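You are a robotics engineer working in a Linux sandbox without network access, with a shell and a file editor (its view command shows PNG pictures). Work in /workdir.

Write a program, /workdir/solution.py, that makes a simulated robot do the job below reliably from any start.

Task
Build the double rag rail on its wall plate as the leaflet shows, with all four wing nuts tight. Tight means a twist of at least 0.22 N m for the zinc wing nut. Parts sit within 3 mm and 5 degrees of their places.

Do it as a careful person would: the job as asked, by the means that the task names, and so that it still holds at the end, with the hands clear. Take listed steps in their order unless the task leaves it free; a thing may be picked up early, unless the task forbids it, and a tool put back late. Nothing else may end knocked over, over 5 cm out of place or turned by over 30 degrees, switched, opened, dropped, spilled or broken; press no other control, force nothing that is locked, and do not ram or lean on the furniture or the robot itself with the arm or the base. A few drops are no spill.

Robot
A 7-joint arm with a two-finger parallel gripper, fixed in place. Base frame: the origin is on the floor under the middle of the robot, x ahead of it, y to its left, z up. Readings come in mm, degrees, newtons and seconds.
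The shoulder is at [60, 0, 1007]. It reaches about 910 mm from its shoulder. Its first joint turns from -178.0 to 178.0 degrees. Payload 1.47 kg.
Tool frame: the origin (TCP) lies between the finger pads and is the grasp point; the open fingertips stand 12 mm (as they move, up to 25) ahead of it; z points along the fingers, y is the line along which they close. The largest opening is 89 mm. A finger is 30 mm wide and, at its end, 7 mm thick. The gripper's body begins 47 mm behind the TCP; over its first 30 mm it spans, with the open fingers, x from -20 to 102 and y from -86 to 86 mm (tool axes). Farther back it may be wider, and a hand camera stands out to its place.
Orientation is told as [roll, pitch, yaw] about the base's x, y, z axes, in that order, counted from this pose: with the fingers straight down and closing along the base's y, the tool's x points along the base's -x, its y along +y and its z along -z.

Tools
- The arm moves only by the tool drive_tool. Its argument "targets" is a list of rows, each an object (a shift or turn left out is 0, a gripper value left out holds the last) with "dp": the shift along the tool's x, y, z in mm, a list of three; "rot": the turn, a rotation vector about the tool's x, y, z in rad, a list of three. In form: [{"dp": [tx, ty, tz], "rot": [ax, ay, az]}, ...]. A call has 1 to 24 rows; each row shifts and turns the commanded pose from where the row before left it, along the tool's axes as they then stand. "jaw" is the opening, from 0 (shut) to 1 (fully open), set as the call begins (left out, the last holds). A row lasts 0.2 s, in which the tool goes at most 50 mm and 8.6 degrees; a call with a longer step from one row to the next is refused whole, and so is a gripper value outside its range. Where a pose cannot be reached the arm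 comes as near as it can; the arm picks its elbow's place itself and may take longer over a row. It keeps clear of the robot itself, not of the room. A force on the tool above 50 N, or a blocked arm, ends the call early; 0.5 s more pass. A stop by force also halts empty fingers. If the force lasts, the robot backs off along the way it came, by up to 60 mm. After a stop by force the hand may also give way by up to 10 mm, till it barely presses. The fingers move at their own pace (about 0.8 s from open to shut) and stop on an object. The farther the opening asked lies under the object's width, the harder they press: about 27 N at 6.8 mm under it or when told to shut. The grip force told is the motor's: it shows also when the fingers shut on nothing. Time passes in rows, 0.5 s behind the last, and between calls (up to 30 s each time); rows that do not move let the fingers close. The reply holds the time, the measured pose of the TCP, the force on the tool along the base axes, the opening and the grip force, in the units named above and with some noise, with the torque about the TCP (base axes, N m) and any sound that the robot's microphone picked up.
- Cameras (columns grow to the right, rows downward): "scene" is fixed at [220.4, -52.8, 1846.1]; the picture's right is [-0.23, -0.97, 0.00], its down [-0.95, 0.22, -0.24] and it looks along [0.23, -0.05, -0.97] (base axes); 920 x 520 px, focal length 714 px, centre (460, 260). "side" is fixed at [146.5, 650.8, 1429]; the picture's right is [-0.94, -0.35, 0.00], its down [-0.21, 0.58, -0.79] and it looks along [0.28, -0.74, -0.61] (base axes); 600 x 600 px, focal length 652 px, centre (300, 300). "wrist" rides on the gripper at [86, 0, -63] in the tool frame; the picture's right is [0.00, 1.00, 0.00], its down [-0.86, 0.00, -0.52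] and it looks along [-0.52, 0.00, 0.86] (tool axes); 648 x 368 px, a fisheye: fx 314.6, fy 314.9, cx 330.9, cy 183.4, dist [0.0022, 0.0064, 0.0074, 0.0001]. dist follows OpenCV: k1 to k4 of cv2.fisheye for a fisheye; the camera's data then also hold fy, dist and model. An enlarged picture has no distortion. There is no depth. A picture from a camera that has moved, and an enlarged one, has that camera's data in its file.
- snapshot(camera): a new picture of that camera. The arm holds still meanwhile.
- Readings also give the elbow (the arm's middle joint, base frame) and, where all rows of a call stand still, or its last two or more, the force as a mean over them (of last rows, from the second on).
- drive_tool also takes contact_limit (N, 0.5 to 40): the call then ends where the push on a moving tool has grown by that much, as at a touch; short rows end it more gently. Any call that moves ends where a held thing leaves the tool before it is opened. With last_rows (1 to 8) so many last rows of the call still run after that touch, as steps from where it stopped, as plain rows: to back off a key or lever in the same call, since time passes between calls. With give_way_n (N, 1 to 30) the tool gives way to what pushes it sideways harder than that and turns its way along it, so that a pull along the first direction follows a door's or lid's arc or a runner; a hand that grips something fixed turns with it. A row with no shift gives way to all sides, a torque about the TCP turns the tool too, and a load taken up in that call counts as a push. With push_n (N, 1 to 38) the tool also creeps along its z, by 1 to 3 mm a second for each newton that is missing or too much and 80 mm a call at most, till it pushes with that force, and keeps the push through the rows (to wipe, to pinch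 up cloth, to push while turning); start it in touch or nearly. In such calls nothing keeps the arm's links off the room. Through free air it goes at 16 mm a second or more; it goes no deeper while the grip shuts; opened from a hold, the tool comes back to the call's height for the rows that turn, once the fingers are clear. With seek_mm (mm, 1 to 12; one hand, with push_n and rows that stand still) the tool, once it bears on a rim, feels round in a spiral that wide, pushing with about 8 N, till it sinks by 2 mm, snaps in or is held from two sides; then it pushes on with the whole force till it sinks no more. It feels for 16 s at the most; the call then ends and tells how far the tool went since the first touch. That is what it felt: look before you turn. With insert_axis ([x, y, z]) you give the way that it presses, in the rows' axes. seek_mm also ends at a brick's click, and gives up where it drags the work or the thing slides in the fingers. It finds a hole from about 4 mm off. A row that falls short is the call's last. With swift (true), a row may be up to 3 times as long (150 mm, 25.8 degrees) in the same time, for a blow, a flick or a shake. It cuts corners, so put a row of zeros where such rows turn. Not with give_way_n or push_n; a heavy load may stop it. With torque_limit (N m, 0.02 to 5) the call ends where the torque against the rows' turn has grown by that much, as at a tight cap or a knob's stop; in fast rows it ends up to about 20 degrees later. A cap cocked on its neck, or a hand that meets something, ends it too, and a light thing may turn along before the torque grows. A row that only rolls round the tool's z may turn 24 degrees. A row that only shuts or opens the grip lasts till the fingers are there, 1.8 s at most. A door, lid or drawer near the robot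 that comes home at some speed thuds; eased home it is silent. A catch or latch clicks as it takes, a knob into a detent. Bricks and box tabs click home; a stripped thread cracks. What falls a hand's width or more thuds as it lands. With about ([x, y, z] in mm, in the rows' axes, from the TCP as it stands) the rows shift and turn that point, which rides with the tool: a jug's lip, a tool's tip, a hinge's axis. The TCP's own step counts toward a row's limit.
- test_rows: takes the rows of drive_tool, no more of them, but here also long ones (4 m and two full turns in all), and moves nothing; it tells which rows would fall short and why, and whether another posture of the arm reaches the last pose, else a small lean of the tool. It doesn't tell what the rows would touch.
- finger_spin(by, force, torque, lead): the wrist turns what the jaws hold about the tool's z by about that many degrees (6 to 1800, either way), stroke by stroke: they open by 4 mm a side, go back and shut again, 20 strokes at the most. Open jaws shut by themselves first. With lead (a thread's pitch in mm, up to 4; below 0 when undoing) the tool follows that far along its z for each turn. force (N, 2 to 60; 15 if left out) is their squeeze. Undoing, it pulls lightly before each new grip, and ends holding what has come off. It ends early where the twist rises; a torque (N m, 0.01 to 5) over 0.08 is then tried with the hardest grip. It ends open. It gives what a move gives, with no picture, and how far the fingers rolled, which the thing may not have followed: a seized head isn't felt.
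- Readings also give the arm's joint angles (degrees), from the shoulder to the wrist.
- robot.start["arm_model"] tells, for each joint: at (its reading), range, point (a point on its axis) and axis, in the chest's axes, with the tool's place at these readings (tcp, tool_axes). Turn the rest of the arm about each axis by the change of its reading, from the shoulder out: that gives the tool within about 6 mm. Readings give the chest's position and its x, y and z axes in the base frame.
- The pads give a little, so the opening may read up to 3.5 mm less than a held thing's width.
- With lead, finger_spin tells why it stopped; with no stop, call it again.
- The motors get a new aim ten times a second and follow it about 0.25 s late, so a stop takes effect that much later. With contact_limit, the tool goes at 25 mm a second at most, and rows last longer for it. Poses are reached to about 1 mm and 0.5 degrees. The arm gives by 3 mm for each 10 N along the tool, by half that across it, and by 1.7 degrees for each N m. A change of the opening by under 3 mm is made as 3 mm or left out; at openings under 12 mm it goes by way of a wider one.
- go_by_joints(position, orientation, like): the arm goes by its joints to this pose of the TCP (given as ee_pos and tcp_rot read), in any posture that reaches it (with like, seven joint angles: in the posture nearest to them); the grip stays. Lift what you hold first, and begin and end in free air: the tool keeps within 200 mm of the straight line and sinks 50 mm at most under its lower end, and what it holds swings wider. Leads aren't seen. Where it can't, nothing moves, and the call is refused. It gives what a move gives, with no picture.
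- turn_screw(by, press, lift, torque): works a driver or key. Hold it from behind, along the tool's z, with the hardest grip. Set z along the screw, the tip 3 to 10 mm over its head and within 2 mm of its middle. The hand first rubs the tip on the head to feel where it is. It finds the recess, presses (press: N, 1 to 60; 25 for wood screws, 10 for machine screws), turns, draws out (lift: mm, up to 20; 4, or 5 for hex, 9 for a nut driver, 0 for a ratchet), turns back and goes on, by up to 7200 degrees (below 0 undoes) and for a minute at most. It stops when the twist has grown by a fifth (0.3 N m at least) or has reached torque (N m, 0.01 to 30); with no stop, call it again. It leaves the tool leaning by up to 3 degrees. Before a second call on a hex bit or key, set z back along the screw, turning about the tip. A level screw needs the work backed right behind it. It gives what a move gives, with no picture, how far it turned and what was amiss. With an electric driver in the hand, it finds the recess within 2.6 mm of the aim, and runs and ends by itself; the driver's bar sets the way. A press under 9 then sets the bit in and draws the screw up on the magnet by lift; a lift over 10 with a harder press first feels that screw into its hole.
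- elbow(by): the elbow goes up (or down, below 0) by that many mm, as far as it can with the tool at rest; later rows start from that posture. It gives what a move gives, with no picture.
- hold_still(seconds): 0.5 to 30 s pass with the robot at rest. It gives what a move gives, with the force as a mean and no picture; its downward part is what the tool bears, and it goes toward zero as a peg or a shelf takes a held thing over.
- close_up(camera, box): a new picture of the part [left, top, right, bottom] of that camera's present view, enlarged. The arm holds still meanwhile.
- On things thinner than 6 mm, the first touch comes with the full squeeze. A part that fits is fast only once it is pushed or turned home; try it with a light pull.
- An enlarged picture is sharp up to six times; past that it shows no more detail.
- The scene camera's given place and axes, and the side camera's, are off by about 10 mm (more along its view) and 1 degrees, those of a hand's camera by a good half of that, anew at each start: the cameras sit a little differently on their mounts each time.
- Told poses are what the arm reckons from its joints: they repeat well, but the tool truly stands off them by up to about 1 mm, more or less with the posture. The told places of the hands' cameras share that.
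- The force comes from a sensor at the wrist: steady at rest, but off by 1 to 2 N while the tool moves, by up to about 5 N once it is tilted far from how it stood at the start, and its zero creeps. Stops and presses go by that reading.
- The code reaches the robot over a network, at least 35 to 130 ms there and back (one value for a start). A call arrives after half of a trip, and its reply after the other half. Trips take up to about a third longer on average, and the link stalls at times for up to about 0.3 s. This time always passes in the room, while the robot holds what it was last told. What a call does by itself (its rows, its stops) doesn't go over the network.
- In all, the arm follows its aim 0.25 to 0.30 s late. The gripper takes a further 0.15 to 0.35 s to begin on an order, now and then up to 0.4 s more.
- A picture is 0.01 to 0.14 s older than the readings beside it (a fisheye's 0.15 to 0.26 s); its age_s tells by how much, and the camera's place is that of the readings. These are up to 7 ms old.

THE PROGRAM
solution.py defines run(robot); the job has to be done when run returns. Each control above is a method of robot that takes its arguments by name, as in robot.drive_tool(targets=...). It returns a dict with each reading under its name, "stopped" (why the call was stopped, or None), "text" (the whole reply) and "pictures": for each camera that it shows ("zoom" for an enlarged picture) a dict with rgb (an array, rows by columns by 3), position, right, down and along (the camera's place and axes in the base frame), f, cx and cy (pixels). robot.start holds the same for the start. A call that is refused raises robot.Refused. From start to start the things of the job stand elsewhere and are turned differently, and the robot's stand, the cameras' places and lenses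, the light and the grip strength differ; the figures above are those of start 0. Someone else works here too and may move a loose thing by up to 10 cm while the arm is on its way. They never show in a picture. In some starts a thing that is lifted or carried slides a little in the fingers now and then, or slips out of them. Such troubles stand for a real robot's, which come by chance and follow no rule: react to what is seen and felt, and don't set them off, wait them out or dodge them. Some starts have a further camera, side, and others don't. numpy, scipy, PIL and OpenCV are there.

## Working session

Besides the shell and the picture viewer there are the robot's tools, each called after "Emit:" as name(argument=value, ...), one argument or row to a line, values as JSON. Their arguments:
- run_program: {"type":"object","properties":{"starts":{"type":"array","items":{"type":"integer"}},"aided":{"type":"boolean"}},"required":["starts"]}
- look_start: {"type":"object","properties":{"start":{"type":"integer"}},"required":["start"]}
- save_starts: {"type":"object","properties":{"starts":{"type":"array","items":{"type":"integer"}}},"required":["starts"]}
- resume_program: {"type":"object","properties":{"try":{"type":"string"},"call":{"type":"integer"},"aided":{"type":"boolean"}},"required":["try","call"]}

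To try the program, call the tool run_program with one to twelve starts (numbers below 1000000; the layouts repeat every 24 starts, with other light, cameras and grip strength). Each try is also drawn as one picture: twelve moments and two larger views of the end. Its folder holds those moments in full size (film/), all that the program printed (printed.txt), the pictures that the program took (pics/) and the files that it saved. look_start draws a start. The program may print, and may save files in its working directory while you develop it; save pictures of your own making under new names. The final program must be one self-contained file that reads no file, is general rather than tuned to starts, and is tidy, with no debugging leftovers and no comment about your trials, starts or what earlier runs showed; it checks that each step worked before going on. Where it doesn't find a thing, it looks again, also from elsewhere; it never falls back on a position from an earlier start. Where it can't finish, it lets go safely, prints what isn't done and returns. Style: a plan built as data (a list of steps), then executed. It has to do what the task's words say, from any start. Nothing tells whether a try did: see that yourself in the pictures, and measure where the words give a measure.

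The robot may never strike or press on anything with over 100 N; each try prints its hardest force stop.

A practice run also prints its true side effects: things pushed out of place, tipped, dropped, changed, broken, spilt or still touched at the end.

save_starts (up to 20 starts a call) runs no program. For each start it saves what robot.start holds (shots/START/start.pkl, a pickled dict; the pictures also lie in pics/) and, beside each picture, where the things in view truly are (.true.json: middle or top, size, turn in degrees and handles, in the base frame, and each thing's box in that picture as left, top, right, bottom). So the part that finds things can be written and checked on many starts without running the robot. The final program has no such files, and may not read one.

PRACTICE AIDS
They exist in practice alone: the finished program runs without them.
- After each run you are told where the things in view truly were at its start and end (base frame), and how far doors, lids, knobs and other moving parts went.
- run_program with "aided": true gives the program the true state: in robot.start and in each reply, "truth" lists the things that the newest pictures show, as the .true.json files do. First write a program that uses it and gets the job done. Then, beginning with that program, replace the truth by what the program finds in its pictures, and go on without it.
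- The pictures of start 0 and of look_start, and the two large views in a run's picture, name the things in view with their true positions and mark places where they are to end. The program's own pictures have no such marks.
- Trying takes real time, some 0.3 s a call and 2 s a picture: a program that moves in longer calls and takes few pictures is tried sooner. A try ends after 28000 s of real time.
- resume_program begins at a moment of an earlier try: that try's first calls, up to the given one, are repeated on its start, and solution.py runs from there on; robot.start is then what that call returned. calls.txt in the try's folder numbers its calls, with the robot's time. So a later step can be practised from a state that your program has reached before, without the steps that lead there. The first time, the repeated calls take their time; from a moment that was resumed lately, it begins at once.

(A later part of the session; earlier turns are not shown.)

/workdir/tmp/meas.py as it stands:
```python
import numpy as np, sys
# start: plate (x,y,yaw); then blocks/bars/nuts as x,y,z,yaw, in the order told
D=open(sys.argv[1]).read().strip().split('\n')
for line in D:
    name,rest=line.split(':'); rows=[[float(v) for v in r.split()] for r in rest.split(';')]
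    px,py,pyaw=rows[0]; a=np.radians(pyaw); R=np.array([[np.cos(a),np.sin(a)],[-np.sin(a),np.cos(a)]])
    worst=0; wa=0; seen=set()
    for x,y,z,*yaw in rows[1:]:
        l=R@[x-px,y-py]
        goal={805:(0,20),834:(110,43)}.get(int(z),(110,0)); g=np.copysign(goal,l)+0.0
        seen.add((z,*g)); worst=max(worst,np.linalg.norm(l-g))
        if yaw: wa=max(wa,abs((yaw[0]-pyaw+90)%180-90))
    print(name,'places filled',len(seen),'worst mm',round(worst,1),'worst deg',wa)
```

Emit:
run_program(
  starts=[236,237,238,239,240,241,242,243,244,245,246,247],
)

```text
start 236: the program ran to its end; ended at 1783 s after 1255 calls; force stops 0; side effects: none; picture: runs/045_start236/film.png
truly, at the start (base frame, mm): wall plate middle [507.0, -80.0, 791.0], turned -92.0 degrees; spacer block middle [494.0, 138.0, 759.0], turned 115.0 degrees; lower saddle middle [295.0, 233.0, 747.0], turned 179.0 degrees; upper clamp middle [517.0, 325.0, 747.0], turned -95.0 degrees; steel strap middle [386.0, 259.0, 760.0], turned -92.0 degrees; rail bar middle [395.0, -77.0, 760.0], turned -92.0 degrees; spacer block middle [501.0, -414.0, 759.0], turned -92.0 degrees; lower saddle middle [505.0, -290.0, 756.0], turned -92.0 degrees; upper clamp middle [551.0, -363.0, 756.0], turned -80.0 degrees; steel strap middle [364.0, -411.0, 760.0], turned -92.0 degrees; rail bar middle [337.0, -75.0, 760.0], turned -92.0 degrees; zinc wing nut middle [597.0, 162.0, 757.0], turned 121.0 degrees; zinc wing nut middle [368.0, 167.0, 757.0], turned 82.0 degrees; zinc wing nut middle [271.0, -372.0, 748.0], turned 30.0 degrees; zinc wing nut middle [341.0, -277.0, 757.0], turned -148.0 degrees; rail board middle [447.0, -78.0, 749.0], turned -92.0 degrees
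truly, at the end (base frame, mm): wall plate middle [504.0, -79.0, 791.0], turned -92.0 degrees; spacer block middle [500.0, -189.0, 780.0], turned 88.0 degrees; lower saddle middle [500.0, -189.0, 797.0], turned 88.0 degrees; upper clamp middle [500.0, -189.0, 812.0], turned -92.0 degrees; steel strap middle [500.0, -189.0, 822.0], turned -92.0 degrees; rail bar middle [525.0, -80.0, 805.0], turned -92.0 degrees; spacer block middle [509.0, 31.0, 780.0], turned -92.0 degrees; lower saddle middle [509.0, 31.0, 797.0], turned -92.0 degrees; upper clamp middle [509.0, 31.0, 812.0], turned -92.0 degrees; steel strap middle [509.0, 31.0, 822.0], turned -93.0 degrees; rail bar middle [485.0, -78.0, 805.0], turned -92.0 degrees; zinc wing nut middle [465.0, 33.0, 834.0], turned 2.0 degrees; zinc wing nut middle [551.0, 29.0, 834.0], turned 13.0 degrees; zinc wing nut middle [542.0, -191.0, 834.0], turned 161.0 degrees; zinc wing nut middle [457.0, -187.0, 834.0], turned 161.0 degrees; rail board middle [447.0, -78.0, 749.0], turned -92.0 degrees
Could not lay in the near rail bar: the rail bar slipped out of the fingers.
The rag rail is built, and all four wing nuts are tight.

start 237: the program ran to its end; ended at 1876 s after 1295 calls; force stops 0; side effects: none; picture: runs/045_start237/film.png
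truly, at the start (base frame, mm): wall plate middle [389.0, 401.0, 791.0], turned 131.0 degrees; spacer block middle [121.0, 350.0, 758.0], turned 30.0 degrees; lower saddle middle [188.0, 532.0, 756.0], turned -153.0 degrees; upper clamp middle [214.0, 641.0, 756.0], turned -13.0 degrees; steel strap middle [84.0, 498.0, 760.0], turned -45.0 degrees; rail bar middle [334.0, 274.0, 760.0], turned -45.0 degrees; spacer block middle [706.0, 119.0, 759.0], turned 176.0 degrees; lower saddle middle [565.0, 208.0, 756.0], turned -45.0 degrees; upper clamp middle [609.0, 164.0, 756.0], turned -45.0 degrees; steel strap middle [557.0, 23.0, 760.0], turned -45.0 degrees; rail bar middle [293.0, 233.0, 760.0], turned -45.0 degrees; zinc wing nut middle [173.0, 378.0, 757.0], turned -122.0 degrees; zinc wing nut middle [276.0, 572.0, 757.0], turned 104.0 degrees; zinc wing nut middle [584.0, 295.0, 757.0], turned -60.0 degrees; zinc wing nut middle [446.0, 32.0, 757.0], turned -147.0 degrees; rail board middle [371.0, 311.0, 749.0], turned -45.0 degrees
truly, at the end (base frame, mm): wall plate middle [384.0, 404.0, 791.0], turned 130.0 degrees; spacer block middle [314.0, 489.0, 780.0], turned -50.0 degrees; lower saddle middle [456.0, 319.0, 797.0], turned 130.0 degrees; upper clamp middle [314.0, 488.0, 812.0], turned -50.0 degrees; steel strap middle [455.0, 320.0, 822.0], turned -50.0 degrees; rail bar middle [400.0, 417.0, 805.0], turned 130.0 degrees; spacer block middle [455.0, 320.0, 780.0], turned 130.0 degrees; lower saddle middle [314.0, 488.0, 797.0], turned -50.0 degrees; upper clamp middle [455.0, 320.0, 812.0], turned -50.0 degrees; steel strap middle [314.0, 488.0, 822.0], turned -50.0 degrees; rail bar middle [370.0, 390.0, 805.0], turned 130.0 degrees;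 zinc wing nut middle [346.0, 515.0, 834.0], turned 68.0 degrees; zinc wing nut middle [488.0, 347.0, 834.0], turned -135.0 degrees; zinc wing nut middle [280.0, 460.0, 834.0], turned -109.0 degrees; zinc wing nut middle [422.0, 292.0, 834.0], turned -126.0 degrees; rail board middle [372.0, 311.0, 749.0], turned -45.0 degrees
Could not screw on the far left wing nut: the wing nut has rolled.
Could not screw on the near right wing nut: the wing nut has rolled.
The rag rail is built, and all four wing nuts are tight.

start 238: the program ran to its end; ended at 1946 s after 1287 calls; force stops 0; side effects: none; picture: runs/045_start238/film.png
truly, at the start (base frame, mm): wall plate middle [510.0, -170.0, 791.0], turned -90.0 degrees; spacer block middle [546.0, 33.0, 759.0], turned -77.0 degrees; lower saddle middle [387.0, 73.0, 756.0], turned 165.0 degrees; upper clamp middle [563.0, 191.0, 756.0], turned 41.0 degrees; steel strap middle [378.0, 165.0, 760.0], turned -90.0 degrees; rail bar middle [398.0, -170.0, 760.0], turned -90.0 degrees; spacer block middle [429.0, -454.0, 759.0], turned 92.0 degrees; lower saddle middle [479.0, -362.0, 756.0], turned -89.0 degrees; upper clamp middle [571.0, -442.0, 756.0], turned 89.0 degrees; steel strap middle [378.0, -505.0, 760.0], turned -90.0 degrees; rail bar middle [340.0, -170.0, 760.0], turned -90.0 degrees; zinc wing nut middle [317.0, 15.0, 757.0], turned -81.0 degrees; zinc wing nut middle [314.0, 80.0, 756.0], turned 67.0 degrees; zinc wing nut middle [475.0, -557.0, 748.0], turned -58.0 degrees; zinc wing nut middle [613.0, -489.0, 748.0], turned -97.0 degrees; rail board middle [450.0, -170.0, 749.0], turned -90.0 degrees
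truly, at the end (base frame, mm): wall plate middle [509.0, -170.0, 791.0], turned -90.0 degrees; spacer block middle [510.0, -60.0, 780.0], turned -90.0 degrees; lower saddle middle [509.0, -281.0, 797.0], turned 90.0 degrees; upper clamp middle [508.0, -280.0, 812.0], turned 90.0 degrees; steel strap middle [510.0, -280.0, 822.0], turned -90.0 degrees; rail bar middle [529.0, -169.0, 805.0], turned -90.0 degrees; spacer block middle [510.0, -280.0, 780.0], turned 90.0 degrees; lower saddle middle [509.0, -60.0, 797.0], turned -90.0 degrees; upper clamp middle [509.0, -60.0, 812.0], turned 90.0 degrees; steel strap middle [510.0, -61.0, 822.0], turned -90.0 degrees; rail bar middle [488.0, -170.0, 805.0], turned -90.0 degrees; zinc wing nut middle [466.0, -60.0, 834.0], turned 0.0 degrees; zinc wing nut middle [552.0, -60.0, 834.0], turned -3.0 degrees; zinc wing nut middle [552.0, -280.0, 834.0], turned 154.0 degrees; zinc wing nut middle [466.0, -280.0, 834.0], turned 157.0 degrees; rail board middle [450.0, -170.0, 749.0], turned -90.0 degrees
The rag rail is built, and all four wing nuts are tight.

start 239: the program ran to its end; ended at 1794 s after 1260 calls; force stops 0; side effects: none; picture: runs/045_start239/film.png
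truly, at the start (base frame, mm): wall plate middle [472.0, 325.0, 791.0], turned -45.0 degrees; spacer block middle [328.0, 478.0, 759.0], turned -45.0 degrees; lower saddle middle [325.0, 580.0, 756.0], turned -36.0 degrees; upper clamp middle [240.0, 566.0, 756.0], turned -45.0 degrees; steel strap middle [142.0, 470.0, 760.0], turned -45.0 degrees; rail bar middle [393.0, 246.0, 760.0], turned -45.0 degrees; spacer block middle [711.0, 92.0, 759.0], turned -45.0 degrees; lower saddle middle [614.0, 167.0, 756.0], turned -64.0 degrees; upper clamp middle [668.0, 136.0, 756.0], turned -45.0 degrees; steel strap middle [615.0, -5.0, 760.0], turned -45.0 degrees; rail bar middle [360.0, 105.0, 751.0], turned -45.0 degrees; zinc wing nut middle [256.0, 478.0, 757.0], turned 105.0 degrees; zinc wing nut middle [261.0, 407.0, 757.0], turned 124.0 degrees; zinc wing nut middle [596.0, 71.0, 757.0], turned 27.0 degrees; zinc wing nut middle [447.0, 118.0, 757.0], turned 22.0 degrees; rail board middle [430.0, 283.0, 749.0], turned -45.0 degrees
truly, at the end (base frame, mm): wall plate middle [470.0, 323.0, 791.0], turned -46.0 degrees; spacer block middle [394.0, 402.0, 780.0], turned -46.0 degrees; lower saddle middle [547.0, 244.0, 797.0], turned -46.0 degrees; upper clamp middle [394.0, 402.0, 812.0], turned -45.0 degrees; steel strap middle [547.0, 245.0, 822.0], turned -46.0 degrees; rail bar middle [485.0, 337.0, 805.0], turned -46.0 degrees; spacer block middle [548.0, 244.0, 780.0], turned -46.0 degrees; lower saddle middle [394.0, 401.0, 797.0], turned -46.0 degrees; upper clamp middle [547.0, 244.0, 812.0], turned -46.0 degrees; steel strap middle [395.0, 402.0, 822.0], turned -46.0 degrees; rail bar middle [456.0, 309.0, 805.0], turned -46.0 degrees; zinc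 wing nut middle [424.0, 432.0, 834.0], turned -124.0 degrees; zinc wing nut middle [363.0, 372.0, 834.0], turned -119.0 degrees; zinc wing nut middle [578.0, 274.0, 834.0], turned -146.0 degrees; zinc wing nut middle [516.0, 214.0, 834.0], turned -154.0 degrees; rail board middle [430.0, 283.0, 749.0], turned -45.0 degrees
Could not put on the right spacer block: the fingers met something beside the spacer block.
The rag rail is built, and all four wing nuts are tight.

start 240: the program ran to its end; ended at 1765 s after 1238 calls; force stops 0; side effects: none; picture: runs/045_start240/film.png
truly, at the start (base frame, mm): wall plate middle [510.0, -120.0, 791.0], turned -90.0 degrees; spacer block middle [515.0, 90.0, 759.0], turned -90.0 degrees; lower saddle middle [526.0, 182.0, 756.0], turned -85.0 degrees; upper clamp middle [537.0, 274.0, 753.0], turned -165.0 degrees; steel strap middle [378.0, 215.0, 760.0], turned -90.0 degrees; rail bar middle [398.0, -120.0, 760.0], turned -90.0 degrees; spacer block middle [515.0, -454.0, 759.0], turned -90.0 degrees; lower saddle middle [515.0, -330.0, 756.0], turned -90.0 degrees; upper clamp middle [501.0, -392.0, 756.0], turned -113.0 degrees; steel strap middle [378.0, -455.0, 760.0], turned -90.0 degrees; rail bar middle [318.0, -184.0, 758.0], turned -73.0 degrees; zinc wing nut middle [299.0, 177.0, 750.0], turned 93.0 degrees; zinc wing nut middle [321.0, 27.0, 757.0], turned -35.0 degrees; zinc wing nut middle [571.0, -506.0, 748.0], turned -58.0 degrees; zinc wing nut middle [498.0, -512.0, 748.0], turned 7.0 degrees; rail board middle [450.0, -120.0, 749.0], turned -90.0 degrees
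truly, at the end (base frame, mm): wall plate middle [507.0, -122.0, 791.0], turned -90.0 degrees; spacer block middle [509.0, -11.0, 780.0], turned -90.0 degrees; lower saddle middle [507.0, -232.0, 797.0], turned -90.0 degrees; upper clamp middle [507.0, -232.0, 812.0], turned 90.0 degrees; steel strap middle [507.0, -232.0, 822.0], turned -91.0 degrees; rail bar middle [488.0, -122.0, 805.0], turned -90.0 degrees; spacer block middle [507.0, -232.0, 780.0], turned -90.0 degrees; lower saddle middle [508.0, -12.0, 797.0], turned -90.0 degrees; upper clamp middle [508.0, -12.0, 812.0], turned -90.0 degrees; steel strap middle [509.0, -12.0, 822.0], turned -91.0 degrees; rail bar middle [527.0, -122.0, 805.0], turned -90.0 degrees; zinc wing nut middle [551.0, -12.0, 834.0], turned 7.0 degrees; zinc wing nut middle [465.0, -11.0, 834.0], turned 4.0 degrees; zinc wing nut middle [549.0, -232.0, 834.0], turned -22.0 degrees; zinc wing nut middle [463.0, -231.0, 834.0], turned 155.0 degrees; rail board middle [450.0, -120.0, 749.0], turned -90.0 degrees
The rag rail is built, and all four wing nuts are tight.

start 241: the program ran to its end; ended at 1812 s after 1295 calls; force stops 0; side effects: none; picture: runs/045_start241/film.png
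truly, at the start (base frame, mm): wall plate middle [510.0, -20.0, 791.0], turned -90.0 degrees; spacer block middle [515.0, 190.0, 759.0], turned -90.0 degrees; lower saddle middle [515.0, 252.0, 756.0], turned -90.0 degrees; upper clamp middle [514.0, 365.0, 755.0], turned -172.0 degrees; steel strap middle [378.0, 315.0, 760.0], turned -90.0 degrees; rail bar middle [398.0, -20.0, 760.0], turned -90.0 degrees; spacer block middle [515.0, -354.0, 759.0], turned -90.0 degrees; lower saddle middle [547.0, -230.0, 756.0], turned -94.0 degrees; upper clamp middle [515.0, -292.0, 756.0], turned -90.0 degrees; steel strap middle [378.0, -355.0, 760.0], turned -90.0 degrees; rail bar middle [295.0, -49.0, 756.0], turned -101.0 degrees; zinc wing nut middle [364.0, 158.0, 757.0], turned -121.0 degrees; zinc wing nut middle [389.0, 246.0, 757.0], turned -136.0 degrees; zinc wing nut middle [375.0, -268.0, 757.0], turned 0.0 degrees; zinc wing nut middle [433.0, -413.0, 748.0], turned -105.0 degrees; rail board middle [450.0, -20.0, 749.0], turned -90.0 degrees
truly, at the end (base frame, mm): wall plate middle [508.0, -20.0, 791.0], turned -91.0 degrees; spacer block middle [508.0, -130.0, 780.0], turned -91.0 degrees; lower saddle middle [508.0, -130.0, 797.0], turned -91.0 degrees; upper clamp middle [507.0, -131.0, 812.0], turned 89.0 degrees; steel strap middle [510.0, 90.0, 822.0], turned -91.0 degrees; rail bar middle [529.0, -20.0, 805.0], turned -91.0 degrees; spacer block middle [510.0, 89.0, 780.0], turned -91.0 degrees; lower saddle middle [510.0, 90.0, 797.0], turned -90.0 degrees; upper clamp middle [510.0, 90.0, 812.0], turned -91.0 degrees; steel strap middle [508.0, -131.0, 822.0], turned -91.0 degrees; rail bar middle [489.0, -19.0, 805.0], turned -91.0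 degrees; zinc wing nut middle [552.0, 90.0, 834.0], turned 17.0 degrees; zinc wing nut middle [466.0, 91.0, 834.0], turned 19.0 degrees; zinc wing nut middle [464.0, -129.0, 834.0], turned 170.0 degrees; zinc wing nut middle [550.0, -130.0, 834.0], turned -11.0 degrees; rail board middle [450.0, -20.0, 749.0], turned -90.0 degrees
Could not put on the right lower saddle: the fingers missed the lower saddle.
Could not screw on the near right wing nut: the wing nut has rolled.
The rag rail is built, and all four wing nuts are tight.

start 242: the program ran to its end; ended at 1765 s after 1228 calls; force stops 0; side effects: none; picture: runs/045_start242/film.png
truly, at the start (base frame, mm): wall plate middle [460.0, -70.0, 791.0], turned -90.0 degrees; spacer block middle [279.0, 169.0, 759.0], turned -5.0 degrees; lower saddle middle [503.0, 145.0, 756.0], turned -79.0 degrees; upper clamp middle [390.0, 325.0, 747.0], turned 90.0 degrees; steel strap middle [328.0, 265.0, 760.0], turned -90.0 degrees; rail bar middle [348.0, -70.0, 760.0], turned -90.0 degrees; spacer block middle [236.0, -271.0, 755.0], turned -8.0 degrees; lower saddle middle [465.0, -280.0, 756.0], turned -90.0 degrees; upper clamp middle [488.0, -395.0, 756.0], turned -126.0 degrees; steel strap middle [328.0, -405.0, 760.0], turned -90.0 degrees; rail bar middle [290.0, -70.0, 760.0], turned -90.0 degrees; zinc wing nut middle [483.0, 313.0, 751.0], turned -127.0 degrees; zinc wing nut middle [468.0, 252.0, 757.0], turned -42.0 degrees; zinc wing nut middle [544.0, -271.0, 757.0], turned 89.0 degrees; zinc wing nut middle [319.0, -349.0, 757.0], turned 81.0 degrees; rail board middle [400.0, -70.0, 749.0], turned -90.0 degrees
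truly, at the end (base frame, mm): wall plate middle [459.0, -68.0, 791.0], turned -90.0 degrees; spacer block middle [460.0, 43.0, 780.0], turned -90.0 degrees; lower saddle middle [458.0, -178.0, 797.0], turned -91.0 degrees; upper clamp middle [458.0, -178.0, 812.0], turned 90.0 degrees; steel strap middle [458.0, -179.0, 822.0], turned -91.0 degrees; rail bar middle [439.0, -68.0, 805.0], turned -91.0 degrees; spacer block middle [459.0, -178.0, 780.0], turned 89.0 degrees; lower saddle middle [460.0, 42.0, 797.0], turned -90.0 degrees; upper clamp middle [460.0, 41.0, 812.0], turned -90.0 degrees; steel strap middle [460.0, 41.0, 822.0], turned -91.0 degrees; rail bar middle [479.0, -69.0, 805.0], turned -90.0 degrees; zinc wing nut middle [501.0, -178.0, 834.0], turned -6.0 degrees; zinc wing nut middle [417.0, 43.0, 834.0], turned 8.0 degrees; zinc wing nut middle [503.0, 42.0, 834.0], turned 178.0 degrees; zinc wing nut middle [415.0, -177.0, 834.0], turned 160.0 degrees; rag rail leaflet middle [690.0, -59.0, 873.0], turned -91.0 degrees
The rag rail is built, and all four wing nuts are tight.

start 243: the program ran to its end; ended at 2335 s after 1529 calls; force stops 0; side effects: none; picture: runs/045_start243/film.png
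truly, at the start (base frame, mm): wall plate middle [563.0, -20.0, 791.0], turned -90.0 degrees; spacer block middle [569.0, 190.0, 759.0], turned -90.0 degrees; lower saddle middle [569.0, 252.0, 756.0], turned -90.0 degrees; upper clamp middle [601.0, 339.0, 756.0], turned -36.0 degrees; steel strap middle [432.0, 316.0, 760.0], turned -90.0 degrees; rail bar middle [451.0, -19.0, 760.0], turned -90.0 degrees; spacer block middle [663.0, -340.0, 757.0], turned -80.0 degrees; lower saddle middle [568.0, -230.0, 756.0], turned -90.0 degrees; upper clamp middle [568.0, -292.0, 756.0], turned -90.0 degrees; steel strap middle [430.0, -354.0, 760.0], turned -90.0 degrees; rail bar middle [345.0, -86.0, 756.0], turned -99.0 degrees; zinc wing nut middle [348.0, 97.0, 749.0], turned -102.0 degrees; zinc wing nut middle [378.0, 177.0, 757.0], turned 36.0 degrees; zinc wing nut middle [569.0, -393.0, 757.0], turned -74.0 degrees; zinc wing nut middle [381.0, -292.0, 757.0], turned 18.0 degrees; rail board middle [503.0, -19.0, 749.0], turned -90.0 degrees
truly, at the end (base frame, mm): wall plate middle [563.0, -18.0, 791.0], turned -89.0 degrees; spacer block middle [561.0, 93.0, 780.0], turned -89.0 degrees; lower saddle middle [565.0, -128.0, 797.0], turned -89.0 degrees; upper clamp middle [562.0, 92.0, 812.0], turned -89.0 degrees; steel strap middle [565.0, -129.0, 822.0], turned -89.0 degrees; rail bar middle [583.0, -17.0, 805.0], turned -89.0 degrees; spacer block middle [564.0, -128.0, 780.0], turned -89.0 degrees; lower saddle middle [562.0, 92.0, 797.0], turned -89.0 degrees; upper clamp middle [565.0, -128.0, 812.0], turned -89.0 degrees; steel strap middle [562.0, 92.0, 822.0], turned -90.0 degrees; rail bar middle [543.0, -17.0, 805.0], turned -89.0 degrees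; zinc wing nut middle [607.0, -127.0, 834.0], turned -7.0 degrees; zinc wing nut middle [521.0, -128.0, 834.0], turned -7.0 degrees; zinc wing nut middle [519.0, 92.0, 834.0], turned -150.0 degrees; zinc wing nut middle [605.0, 93.0, 834.0], turned -149.0 degrees; rail board middle [503.0, -19.0, 749.0], turned -90.0 degrees
Could not put on the right lower saddle: the fingers missed the lower saddle.
Could not screw on the near right wing nut: the wing nut has rolled.
Could not screw on the far right wing nut: the wing nut slipped out of the fingers.
The rag rail is built, and all four wing nuts are tight.

start 244: the program ran to its end; ended at 1787 s after 1209 calls; force stops 0; side effects: none; picture: runs/045_start244/film.png
truly, at the start (base frame, mm): wall plate middle [445.0, 417.0, 791.0], turned -45.0 degrees; spacer block middle [150.0, 677.0, 757.0], turned 40.0 degrees; lower saddle middle [93.0, 607.0, 753.0], turned -46.0 degrees; upper clamp middle [280.0, 726.0, 754.0], turned -98.0 degrees; steel strap middle [115.0, 561.0, 760.0], turned -45.0 degrees; rail bar middle [366.0, 338.0, 760.0], turned -45.0 degrees; spacer block middle [643.0, 199.0, 759.0], turned 65.0 degrees; lower saddle middle [598.0, 272.0, 756.0], turned -45.0 degrees; upper clamp middle [748.0, 171.0, 752.0], turned -46.0 degrees; steel strap middle [589.0, 87.0, 760.0], turned -45.0 degrees; rail bar middle [325.0, 297.0, 760.0], turned -45.0 degrees; zinc wing nut middle [67.0, 482.0, 748.0], turned -80.0 degrees; zinc wing nut middle [152.0, 447.0, 757.0], turned 172.0 degrees; zinc wing nut middle [448.0, 176.0, 757.0], turned 22.0 degrees; zinc wing nut middle [445.0, 102.0, 748.0], turned 79.0 degrees
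truly, at the end (base frame, mm): wall plate middle [444.0, 416.0, 791.0], turned -45.0 degrees; spacer block middle [520.0, 338.0, 780.0], turned -45.0 degrees; lower saddle middle [522.0, 338.0, 797.0], turned -45.0 degrees; upper clamp middle [367.0, 495.0, 812.0], turned -46.0 degrees; steel strap middle [367.0, 495.0, 822.0], turned -45.0 degrees; rail bar middle [459.0, 430.0, 805.0], turned -45.0 degrees; spacer block middle [367.0, 496.0, 780.0], turned 134.0 degrees; lower saddle middle [367.0, 495.0, 797.0], turned -45.0 degrees; upper clamp middle [522.0, 338.0, 812.0], turned -45.0 degrees; steel strap middle [522.0, 338.0, 822.0], turned -46.0 degrees; rail bar middle [431.0, 402.0, 805.0], turned -45.0 degrees; zinc wing nut middle [491.0, 308.0, 834.0], turned 46.0 degrees; zinc wing nut middle [398.0, 525.0, 834.0], turned 64.0 degrees; zinc wing nut middle [336.0, 464.0, 834.0], turned -111.0 degrees; zinc wing nut middle [552.0, 368.0, 834.0], turned -132.0 degrees; rag rail leaflet middle [589.0, 584.0, 873.0], turned -43.0 degrees
The rag rail is built, and all four wing nuts are tight.

start 245: the program ran to its end; ended at 1845 s after 1268 calls; force stops 0; side effects: none; picture: runs/045_start245/film.png
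truly, at the start (base frame, mm): wall plate middle [517.0, 267.0, 791.0], turned -45.0 degrees; spacer block middle [371.0, 418.0, 759.0], turned -45.0 degrees; lower saddle middle [399.0, 516.0, 753.0], turned 49.0 degrees; upper clamp middle [320.0, 619.0, 747.0], turned 73.0 degrees; steel strap middle [186.0, 408.0, 760.0], turned -45.0 degrees; rail bar middle [438.0, 188.0, 760.0], turned -45.0 degrees; spacer block middle [794.0, 37.0, 759.0], turned 134.0 degrees; lower saddle middle [670.0, 123.0, 756.0], turned -45.0 degrees; upper clamp middle [714.0, 80.0, 756.0], turned -45.0 degrees; steel strap middle [663.0, -62.0, 760.0], turned -45.0 degrees; rail bar middle [440.0, 77.0, 758.0], turned 153.0 degrees; zinc wing nut middle [288.0, 445.0, 757.0], turned -125.0 degrees; zinc wing nut middle [287.0, 322.0, 757.0], turned -36.0 degrees; zinc wing nut middle [732.0, -78.0, 748.0], turned -179.0 degrees; zinc wing nut middle [563.0, -74.0, 748.0], turned 99.0 degrees; rail board middle [475.0, 225.0, 749.0], turned -45.0 degrees
truly, at the end (base frame, mm): wall plate middle [517.0, 267.0, 791.0], turned -45.0 degrees; spacer block middle [596.0, 191.0, 780.0], turned -45.0 degrees; lower saddle middle [595.0, 190.0, 797.0], turned 135.0 degrees; upper clamp middle [595.0, 189.0, 812.0], turned 135.0 degrees; steel strap middle [439.0, 346.0, 822.0], turned -45.0 degrees; rail bar middle [503.0, 253.0, 805.0], turned -45.0 degrees; spacer block middle [439.0, 344.0, 780.0], turned 135.0 degrees; lower saddle middle [439.0, 345.0, 797.0], turned -45.0 degrees; upper clamp middle [439.0, 345.0, 812.0], turned -45.0 degrees; steel strap middle [596.0, 190.0, 822.0], turned -45.0 degrees; rail bar middle [531.0, 281.0, 805.0], turned 135.0 degrees; zinc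 wing nut middle [469.0, 375.0, 834.0], turned 55.0 degrees; zinc wing nut middle [408.0, 314.0, 834.0], turned 48.0 degrees; zinc wing nut middle [625.0, 220.0, 834.0], turned -150.0 degrees; zinc wing nut middle [565.0, 159.0, 834.0], turned -156.0 degrees; rail board middle [477.0, 226.0, 749.0], turned -44.0 degrees
The rag rail is built, and all four wing nuts are tight.

start 246: the program ran to its end; ended at 1922 s after 1309 calls; force stops 0; side effects: none; picture: runs/045_start246/film.png
truly, at the start (base frame, mm): wall plate middle [552.0, 311.0, 791.0], turned -45.0 degrees; spacer block middle [233.0, 353.0, 759.0], turned -53.0 degrees; lower saddle middle [399.0, 457.0, 756.0], turned 158.0 degrees; upper clamp middle [319.0, 551.0, 756.0], turned -45.0 degrees; steel strap middle [221.0, 455.0, 760.0], turned -45.0 degrees; rail bar middle [472.0, 232.0, 760.0], turned -45.0 degrees; spacer block middle [849.0, 60.0, 756.0], turned 157.0 degrees; lower saddle middle [650.0, 119.0, 756.0], turned -64.0 degrees; upper clamp middle [769.0, 154.0, 756.0], turned -130.0 degrees; steel strap middle [695.0, -19.0, 760.0], turned -45.0 degrees; rail bar middle [431.0, 191.0, 760.0], turned -45.0 degrees; zinc wing nut middle [230.0, 544.0, 748.0], turned -143.0 degrees; zinc wing nut middle [280.0, 330.0, 757.0], turned -146.0 degrees; zinc wing nut middle [605.0, -29.0, 757.0], turned 34.0 degrees; zinc wing nut middle [530.0, 18.0, 748.0], turned 143.0 degrees; rail board middle [509.0, 269.0, 749.0], turned -45.0 degrees
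truly, at the end (base frame, mm): wall plate middle [550.0, 309.0, 791.0], turned -45.0 degrees; spacer block middle [628.0, 231.0, 780.0], turned -45.0 degrees; lower saddle middle [628.0, 230.0, 797.0], turned 135.0 degrees; upper clamp middle [627.0, 230.0, 812.0], turned -46.0 degrees; steel strap middle [628.0, 231.0, 822.0], turned -45.0 degrees; rail bar middle [564.0, 323.0, 805.0], turned -45.0 degrees; spacer block middle [473.0, 387.0, 780.0], turned 135.0 degrees; lower saddle middle [473.0, 387.0, 797.0], turned -45.0 degrees; upper clamp middle [473.0, 387.0, 812.0], turned -45.0 degrees; steel strap middle [473.0, 387.0, 822.0], turned -45.0 degrees; rail bar middle [537.0, 295.0, 805.0], turned -46.0 degrees; zinc wing nut middle [658.0, 261.0, 834.0], turned -155.0 degrees; zinc wing nut middle [442.0, 357.0, 834.0], turned -130.0 degrees; zinc wing nut middle [503.0, 417.0, 834.0], turned -129.0 degrees; zinc wing nut middle [597.0, 200.0, 834.0], turned 17.0 degrees; rag rail leaflet middle [736.0, 477.0, 873.0], turned -42.0 degrees
Could not put on the left lower saddle: the lower saddle is not where it was.
Could not screw on the far right wing nut: the wing nut slipped out of the fingers.
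The rag rail is built, and all four wing nuts are tight.

start 247: the program ran to its end; ended at 1759 s after 1272 calls; force stops 0; side effects: none; picture: runs/045_start247/film.png
truly, at the start (base frame, mm): wall plate middle [504.0, -169.0, 791.0], turned -92.0 degrees; spacer block middle [514.0, 41.0, 759.0], turned -92.0 degrees; lower saddle middle [299.0, 57.0, 755.0], turned -167.0 degrees; upper clamp middle [497.0, 215.0, 754.0], turned -100.0 degrees; steel strap middle [381.0, 169.0, 760.0], turned -92.0 degrees; rail bar middle [392.0, -166.0, 760.0], turned -92.0 degrees; spacer block middle [534.0, -542.0, 759.0], turned -115.0 degrees; lower saddle middle [503.0, -379.0, 756.0], turned -92.0 degrees; upper clamp middle [468.0, -455.0, 756.0], turned -92.0 degrees; steel strap middle [363.0, -500.0, 760.0], turned -92.0 degrees; rail bar middle [334.0, -164.0, 760.0], turned -92.0 degrees; zinc wing nut middle [409.0, 87.0, 757.0], turned 74.0 degrees; zinc wing nut middle [610.0, 50.0, 750.0], turned -87.0 degrees; zinc wing nut middle [562.0, -459.0, 757.0], turned 121.0 degrees; zinc wing nut middle [314.0, -377.0, 757.0], turned 18.0 degrees
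truly, at the end (base frame, mm): wall plate middle [502.0, -170.0, 791.0], turned -92.0 degrees; spacer block middle [500.0, -279.0, 780.0], turned -92.0 degrees; lower saddle middle [499.0, -281.0, 797.0], turned -92.0 degrees; upper clamp middle [500.0, -280.0, 812.0], turned -92.0 degrees; steel strap middle [506.0, -60.0, 822.0], turned -91.0 degrees; rail bar middle [522.0, -170.0, 805.0], turned -92.0 degrees; spacer block middle [506.0, -61.0, 780.0], turned -92.0 degrees; lower saddle middle [505.0, -60.0, 797.0], turned -92.0 degrees; upper clamp middle [506.0, -60.0, 812.0], turned -91.0 degrees; steel strap middle [500.0, -280.0, 822.0], turned -92.0 degrees; rail bar middle [482.0, -169.0, 805.0], turned -92.0 degrees; zinc wing nut middle [456.0, -278.0, 834.0], turned 152.0 degrees; zinc wing nut middle [462.0, -58.0, 834.0], turned -179.0 degrees; zinc wing nut middle [542.0, -281.0, 834.0], turned 150.0 degrees; zinc wing nut middle [548.0, -61.0, 834.0], turned -180.0 degrees; rail board middle [444.0, -168.0, 749.0], turned -92.0 degrees
Could not screw on the near right wing nut: the wing nut has rolled.
Could not screw on the far right wing nut: the wing nut has rolled.
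The rag rail is built, and all four wing nuts are tight.
```

```bash
cd /workdir && cmp solution.py tmp/final_v2.py && cmp solution.py runs/045_start247/solution.py && echo same-file; cat > tmp/e045.txt <<'E'
236: 504 -79 -92;500 -189 780 88;500 -189 797 88;500 -189 812 -92;500 -189 822 -92;525 -80 805 -92;509 31 780 -92;509 31 797 -92;509 31 812 -92;509 31 822 -93;485 -78 805 -92;465 33 834;551 29 834;542 -191 834;457 -187 834
237: 384 404 130;314 489 780 -50;456 319 797 130;314 488 812 -50;455 320 822 -50;400 417 805 130;455 320 780 130;314 488 797 -50;455 320 812 -50;314 488 822 -50;370 390 805 130;346 515 834;488 347 834;280 460 834;422 292 834
238: 509 -170 -90;510 -60 780 -90;509 -281 797 90;508 -280 812 90;510 -280 822 -90;529 -169 805 -90;510 -280 780 90;509 -60 797 -90;509 -60 812 90;510 -61 822 -90;488 -170 805 -90;466 -60 834;552 -60 834;552 -280 834;466 -280 834
239: 470 323 -46;394 402 780 -46;547 244 797 -46;394 402 812 -45;547 245 822 -46;485 337 805 -46;548 244 780 -46;394 401 797 -46;547 244 812 -46;395 402 822 -46;456 309 805 -46;424 432 834;363 372 834;578 274 834;516 214 834
240: 507 -122 -90;509 -11 780 -90;507 -232 797 -90;507 -232 812 90;507 -232 822 -91;488 -122 805 -90;507 -232 780 -90;508 -12 797 -90;508 -12 812 -90;509 -12 822 -91;527 -122 805 -90;551 -12 834;465 -11 834;549 -232 834;463 -231 834
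241: 508 -20 -91;508 -130 780 -91;508 -130 797 -91;507 -131 812 89;510 90 822 -91;529 -20 805 -91;510 89 780 -91;510 90 797 -90;510 90 812 -91;508 -131 822 -91;489 -19 805 -91;552 90 834;466 91 834;464 -129 834;550 -130 834
242: 459 -68 -90;460 43 780 -90;458 -178 797 -91;458 -178 812 90;458 -179 822 -91;439 -68 805 -91;459 -178 780 89;460 42 797 -90;460 41 812 -90;460 41 822 -91;479 -69 805 -90;501 -178 834;417 43 834;503 42 834;415 -177 834
243: 563 -18 -89;561 93 780 -89;565 -128 797 -89;562 92 812 -89;565 -129 822 -89;583 -17 805 -89;564 -128 780 -89;562 92 797 -89;565 -128 812 -89;562 92 822 -90;543 -17 805 -89;607 -127 834;521 -128 834;519 92 834;605 93 834
244: 444 416 -45;520 338 780 -45;522 338 797 -45;367 495 812 -46;367 495 822 -45;459 430 805 -45;367 496 780 134;367 495 797 -45;522 338 812 -45;522 338 822 -46;431 402 805 -45;491 308 834;398 525 834;336 464 834;552 368 834
245: 517 267 -45;596 191 780 -45;595 190 797 135;595 189 812 135;439 346 822 -45;503 253 805 -45;439 344 780 135;439 345 797 -45;439 345 812 -45;596 190 822 -45;531 281 805 135;469 375 834;408 314 834;625 220 834;565 159 834
246: 550 309 -45;628 231 780 -45;628 230 797 135;627 230 812 -46;628 231 822 -45;564 323 805 -45;473 387 780 135;473 387 797 -45;473 387 812 -45;473 387 822 -45;537 295 805 -46;658 261 834;442 357 834;503 417 834;597 200 834
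247: 502 -170 -92;500 -279 780 -92;499 -281 797 -92;500 -280 812 -92;506 -60 822 -91;522 -170 805 -92;506 -61 780 -92;505 -60 797 -92;506 -60 812 -91;500 -280 822 -92;482 -169 805 -92;456 -278 834;462 -58 834;542 -281 834;548 -61 834
E
python3 tmp/meas.py tmp/e045.txt; cat runs/045_*/printed.txt | sed 's/^Could not [^:]*: //' | sort | uniq -c; grep -l "Could not" runs/045_*/printed.txt | wc -l; python3 - <<'E'
from PIL import Image
import glob
out=Image.new('RGB',(3*500,4*283))
for i,s in enumerate(range(236,248)):
    im=Image.open(sorted(glob.glob(f'/workdir/runs/045_start{s}/pics/*_zoom.png'),key=lambda f:int(f.split('/')[-1].split('_')[0]))[-1]); im.thumbnail((200,283))
    film=Image.open(f'/workdir/runs/045_start{s}/film.png').crop((740,618,1180,981)); film.thumbnail((300,283))
    out.paste(film,((i%3)*500,(i//3)*283)); out.paste(im,((i%3)*500+300,(i//3)*283+20))
out.save('/workdir/tmp/ends045.png')
E
```

```text
same-file
236 places filled 14 worst mm 1.3 worst deg 1.0
237 places filled 14 worst mm 1.7 worst deg 0
238 places filled 14 worst mm 1.4 worst deg 0
239 places filled 14 worst mm 1.6 worst deg 1.0
240 places filled 14 worst mm 2.2 worst deg 1.0
241 places filled 14 worst mm 2.2 worst deg 1.0
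242 places filled 14 worst mm 1.4 worst deg 1.0
243 places filled 14 worst mm 1.3 worst deg 1.0
244 places filled 14 worst mm 2.4 worst deg 1.0
245 places filled 14 worst mm 2.2 worst deg 0
246 places filled 14 worst mm 1.4 worst deg 1.0
247 places filled 14 worst mm 2.1 worst deg 1.0
     12 The rag rail is built, and all four wing nuts are tight.
      1 the fingers met something beside the spacer block.
      2 the fingers missed the lower saddle.
      1 the lower saddle is not where it was.
      1 the rail bar slipped out of the fingers.
      6 the wing nut has rolled.
      2 the wing nut slipped out of the fingers.
7
```

View /workdir/tmp/ends045.png

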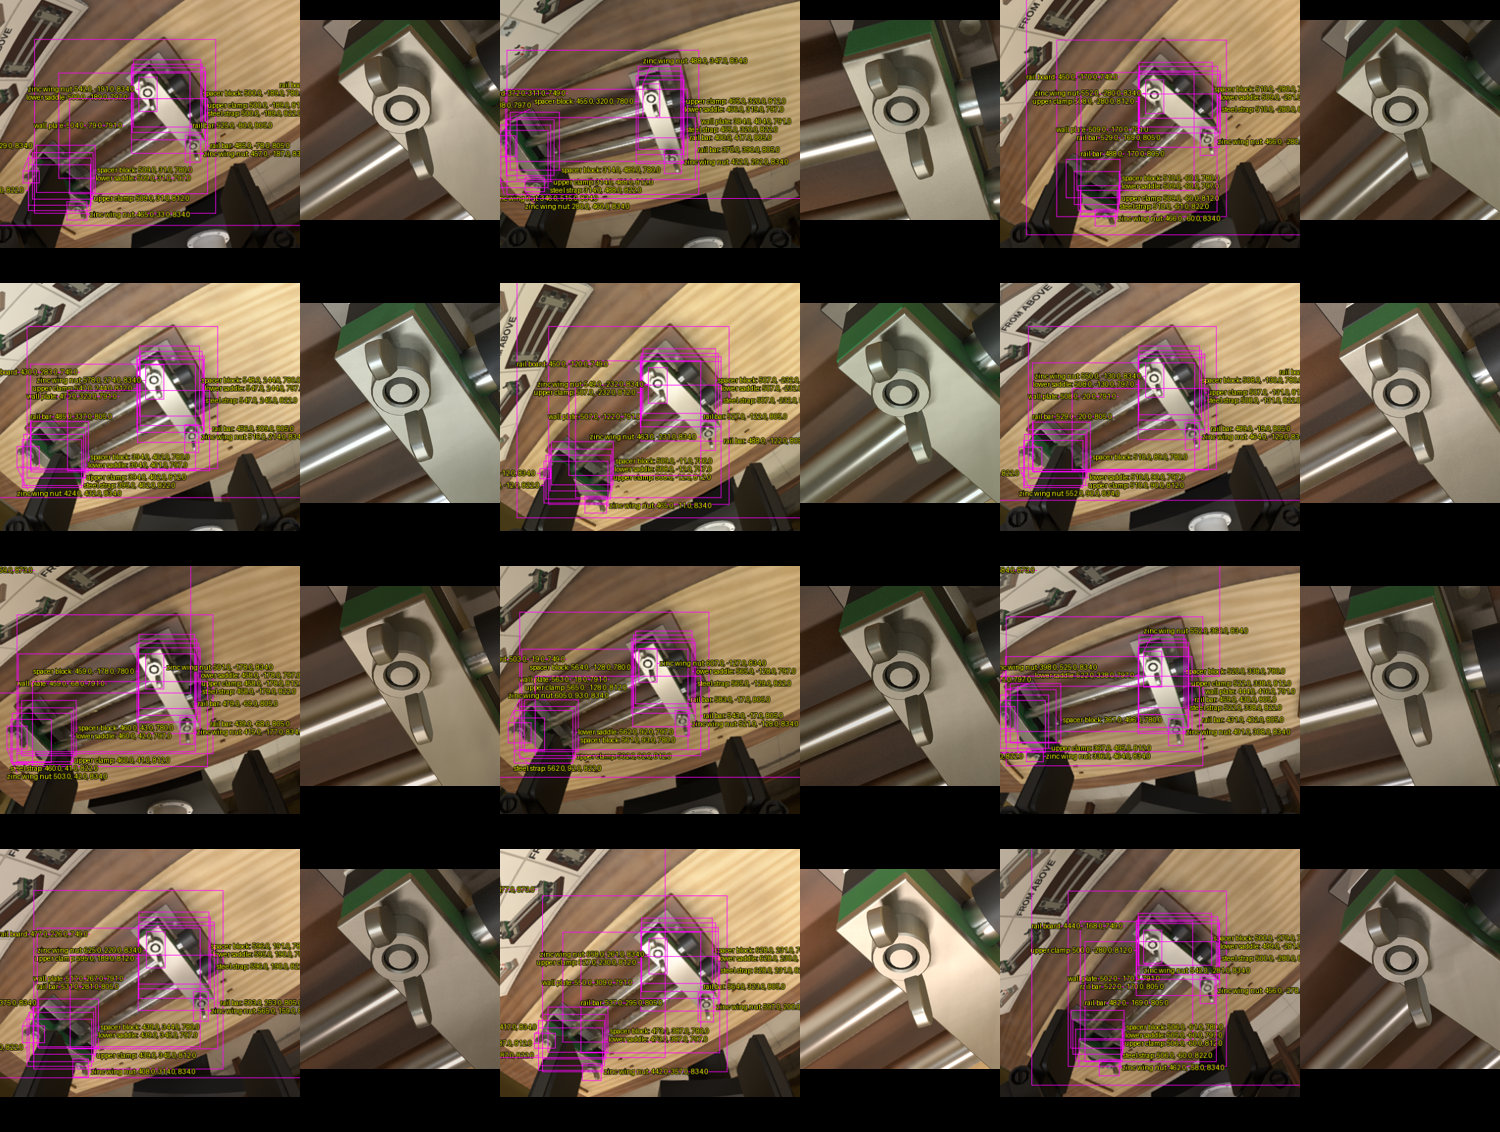

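```bash
cd /workdir && cmp solution.py tmp/final_v2.py && echo identical; wc -l solution.py; python3 -m py_compile solution.py && echo compiles; grep -nE "open\(|pickle|imwrite|truth|\.save\(" solution.py | head; ls; ls tries 2>/dev/null | tail -5
```

```text
identical
2207 solution.py
compiles
__pycache__
log.txt
mk.sh
mkd.sh
mkf.sh
mkr.sh
pics
runs
shots
solution.py
src
src_bak1
src_bak2
src_bak3
src_bak4
src_bak5
src_bak6
start0
tmp
```

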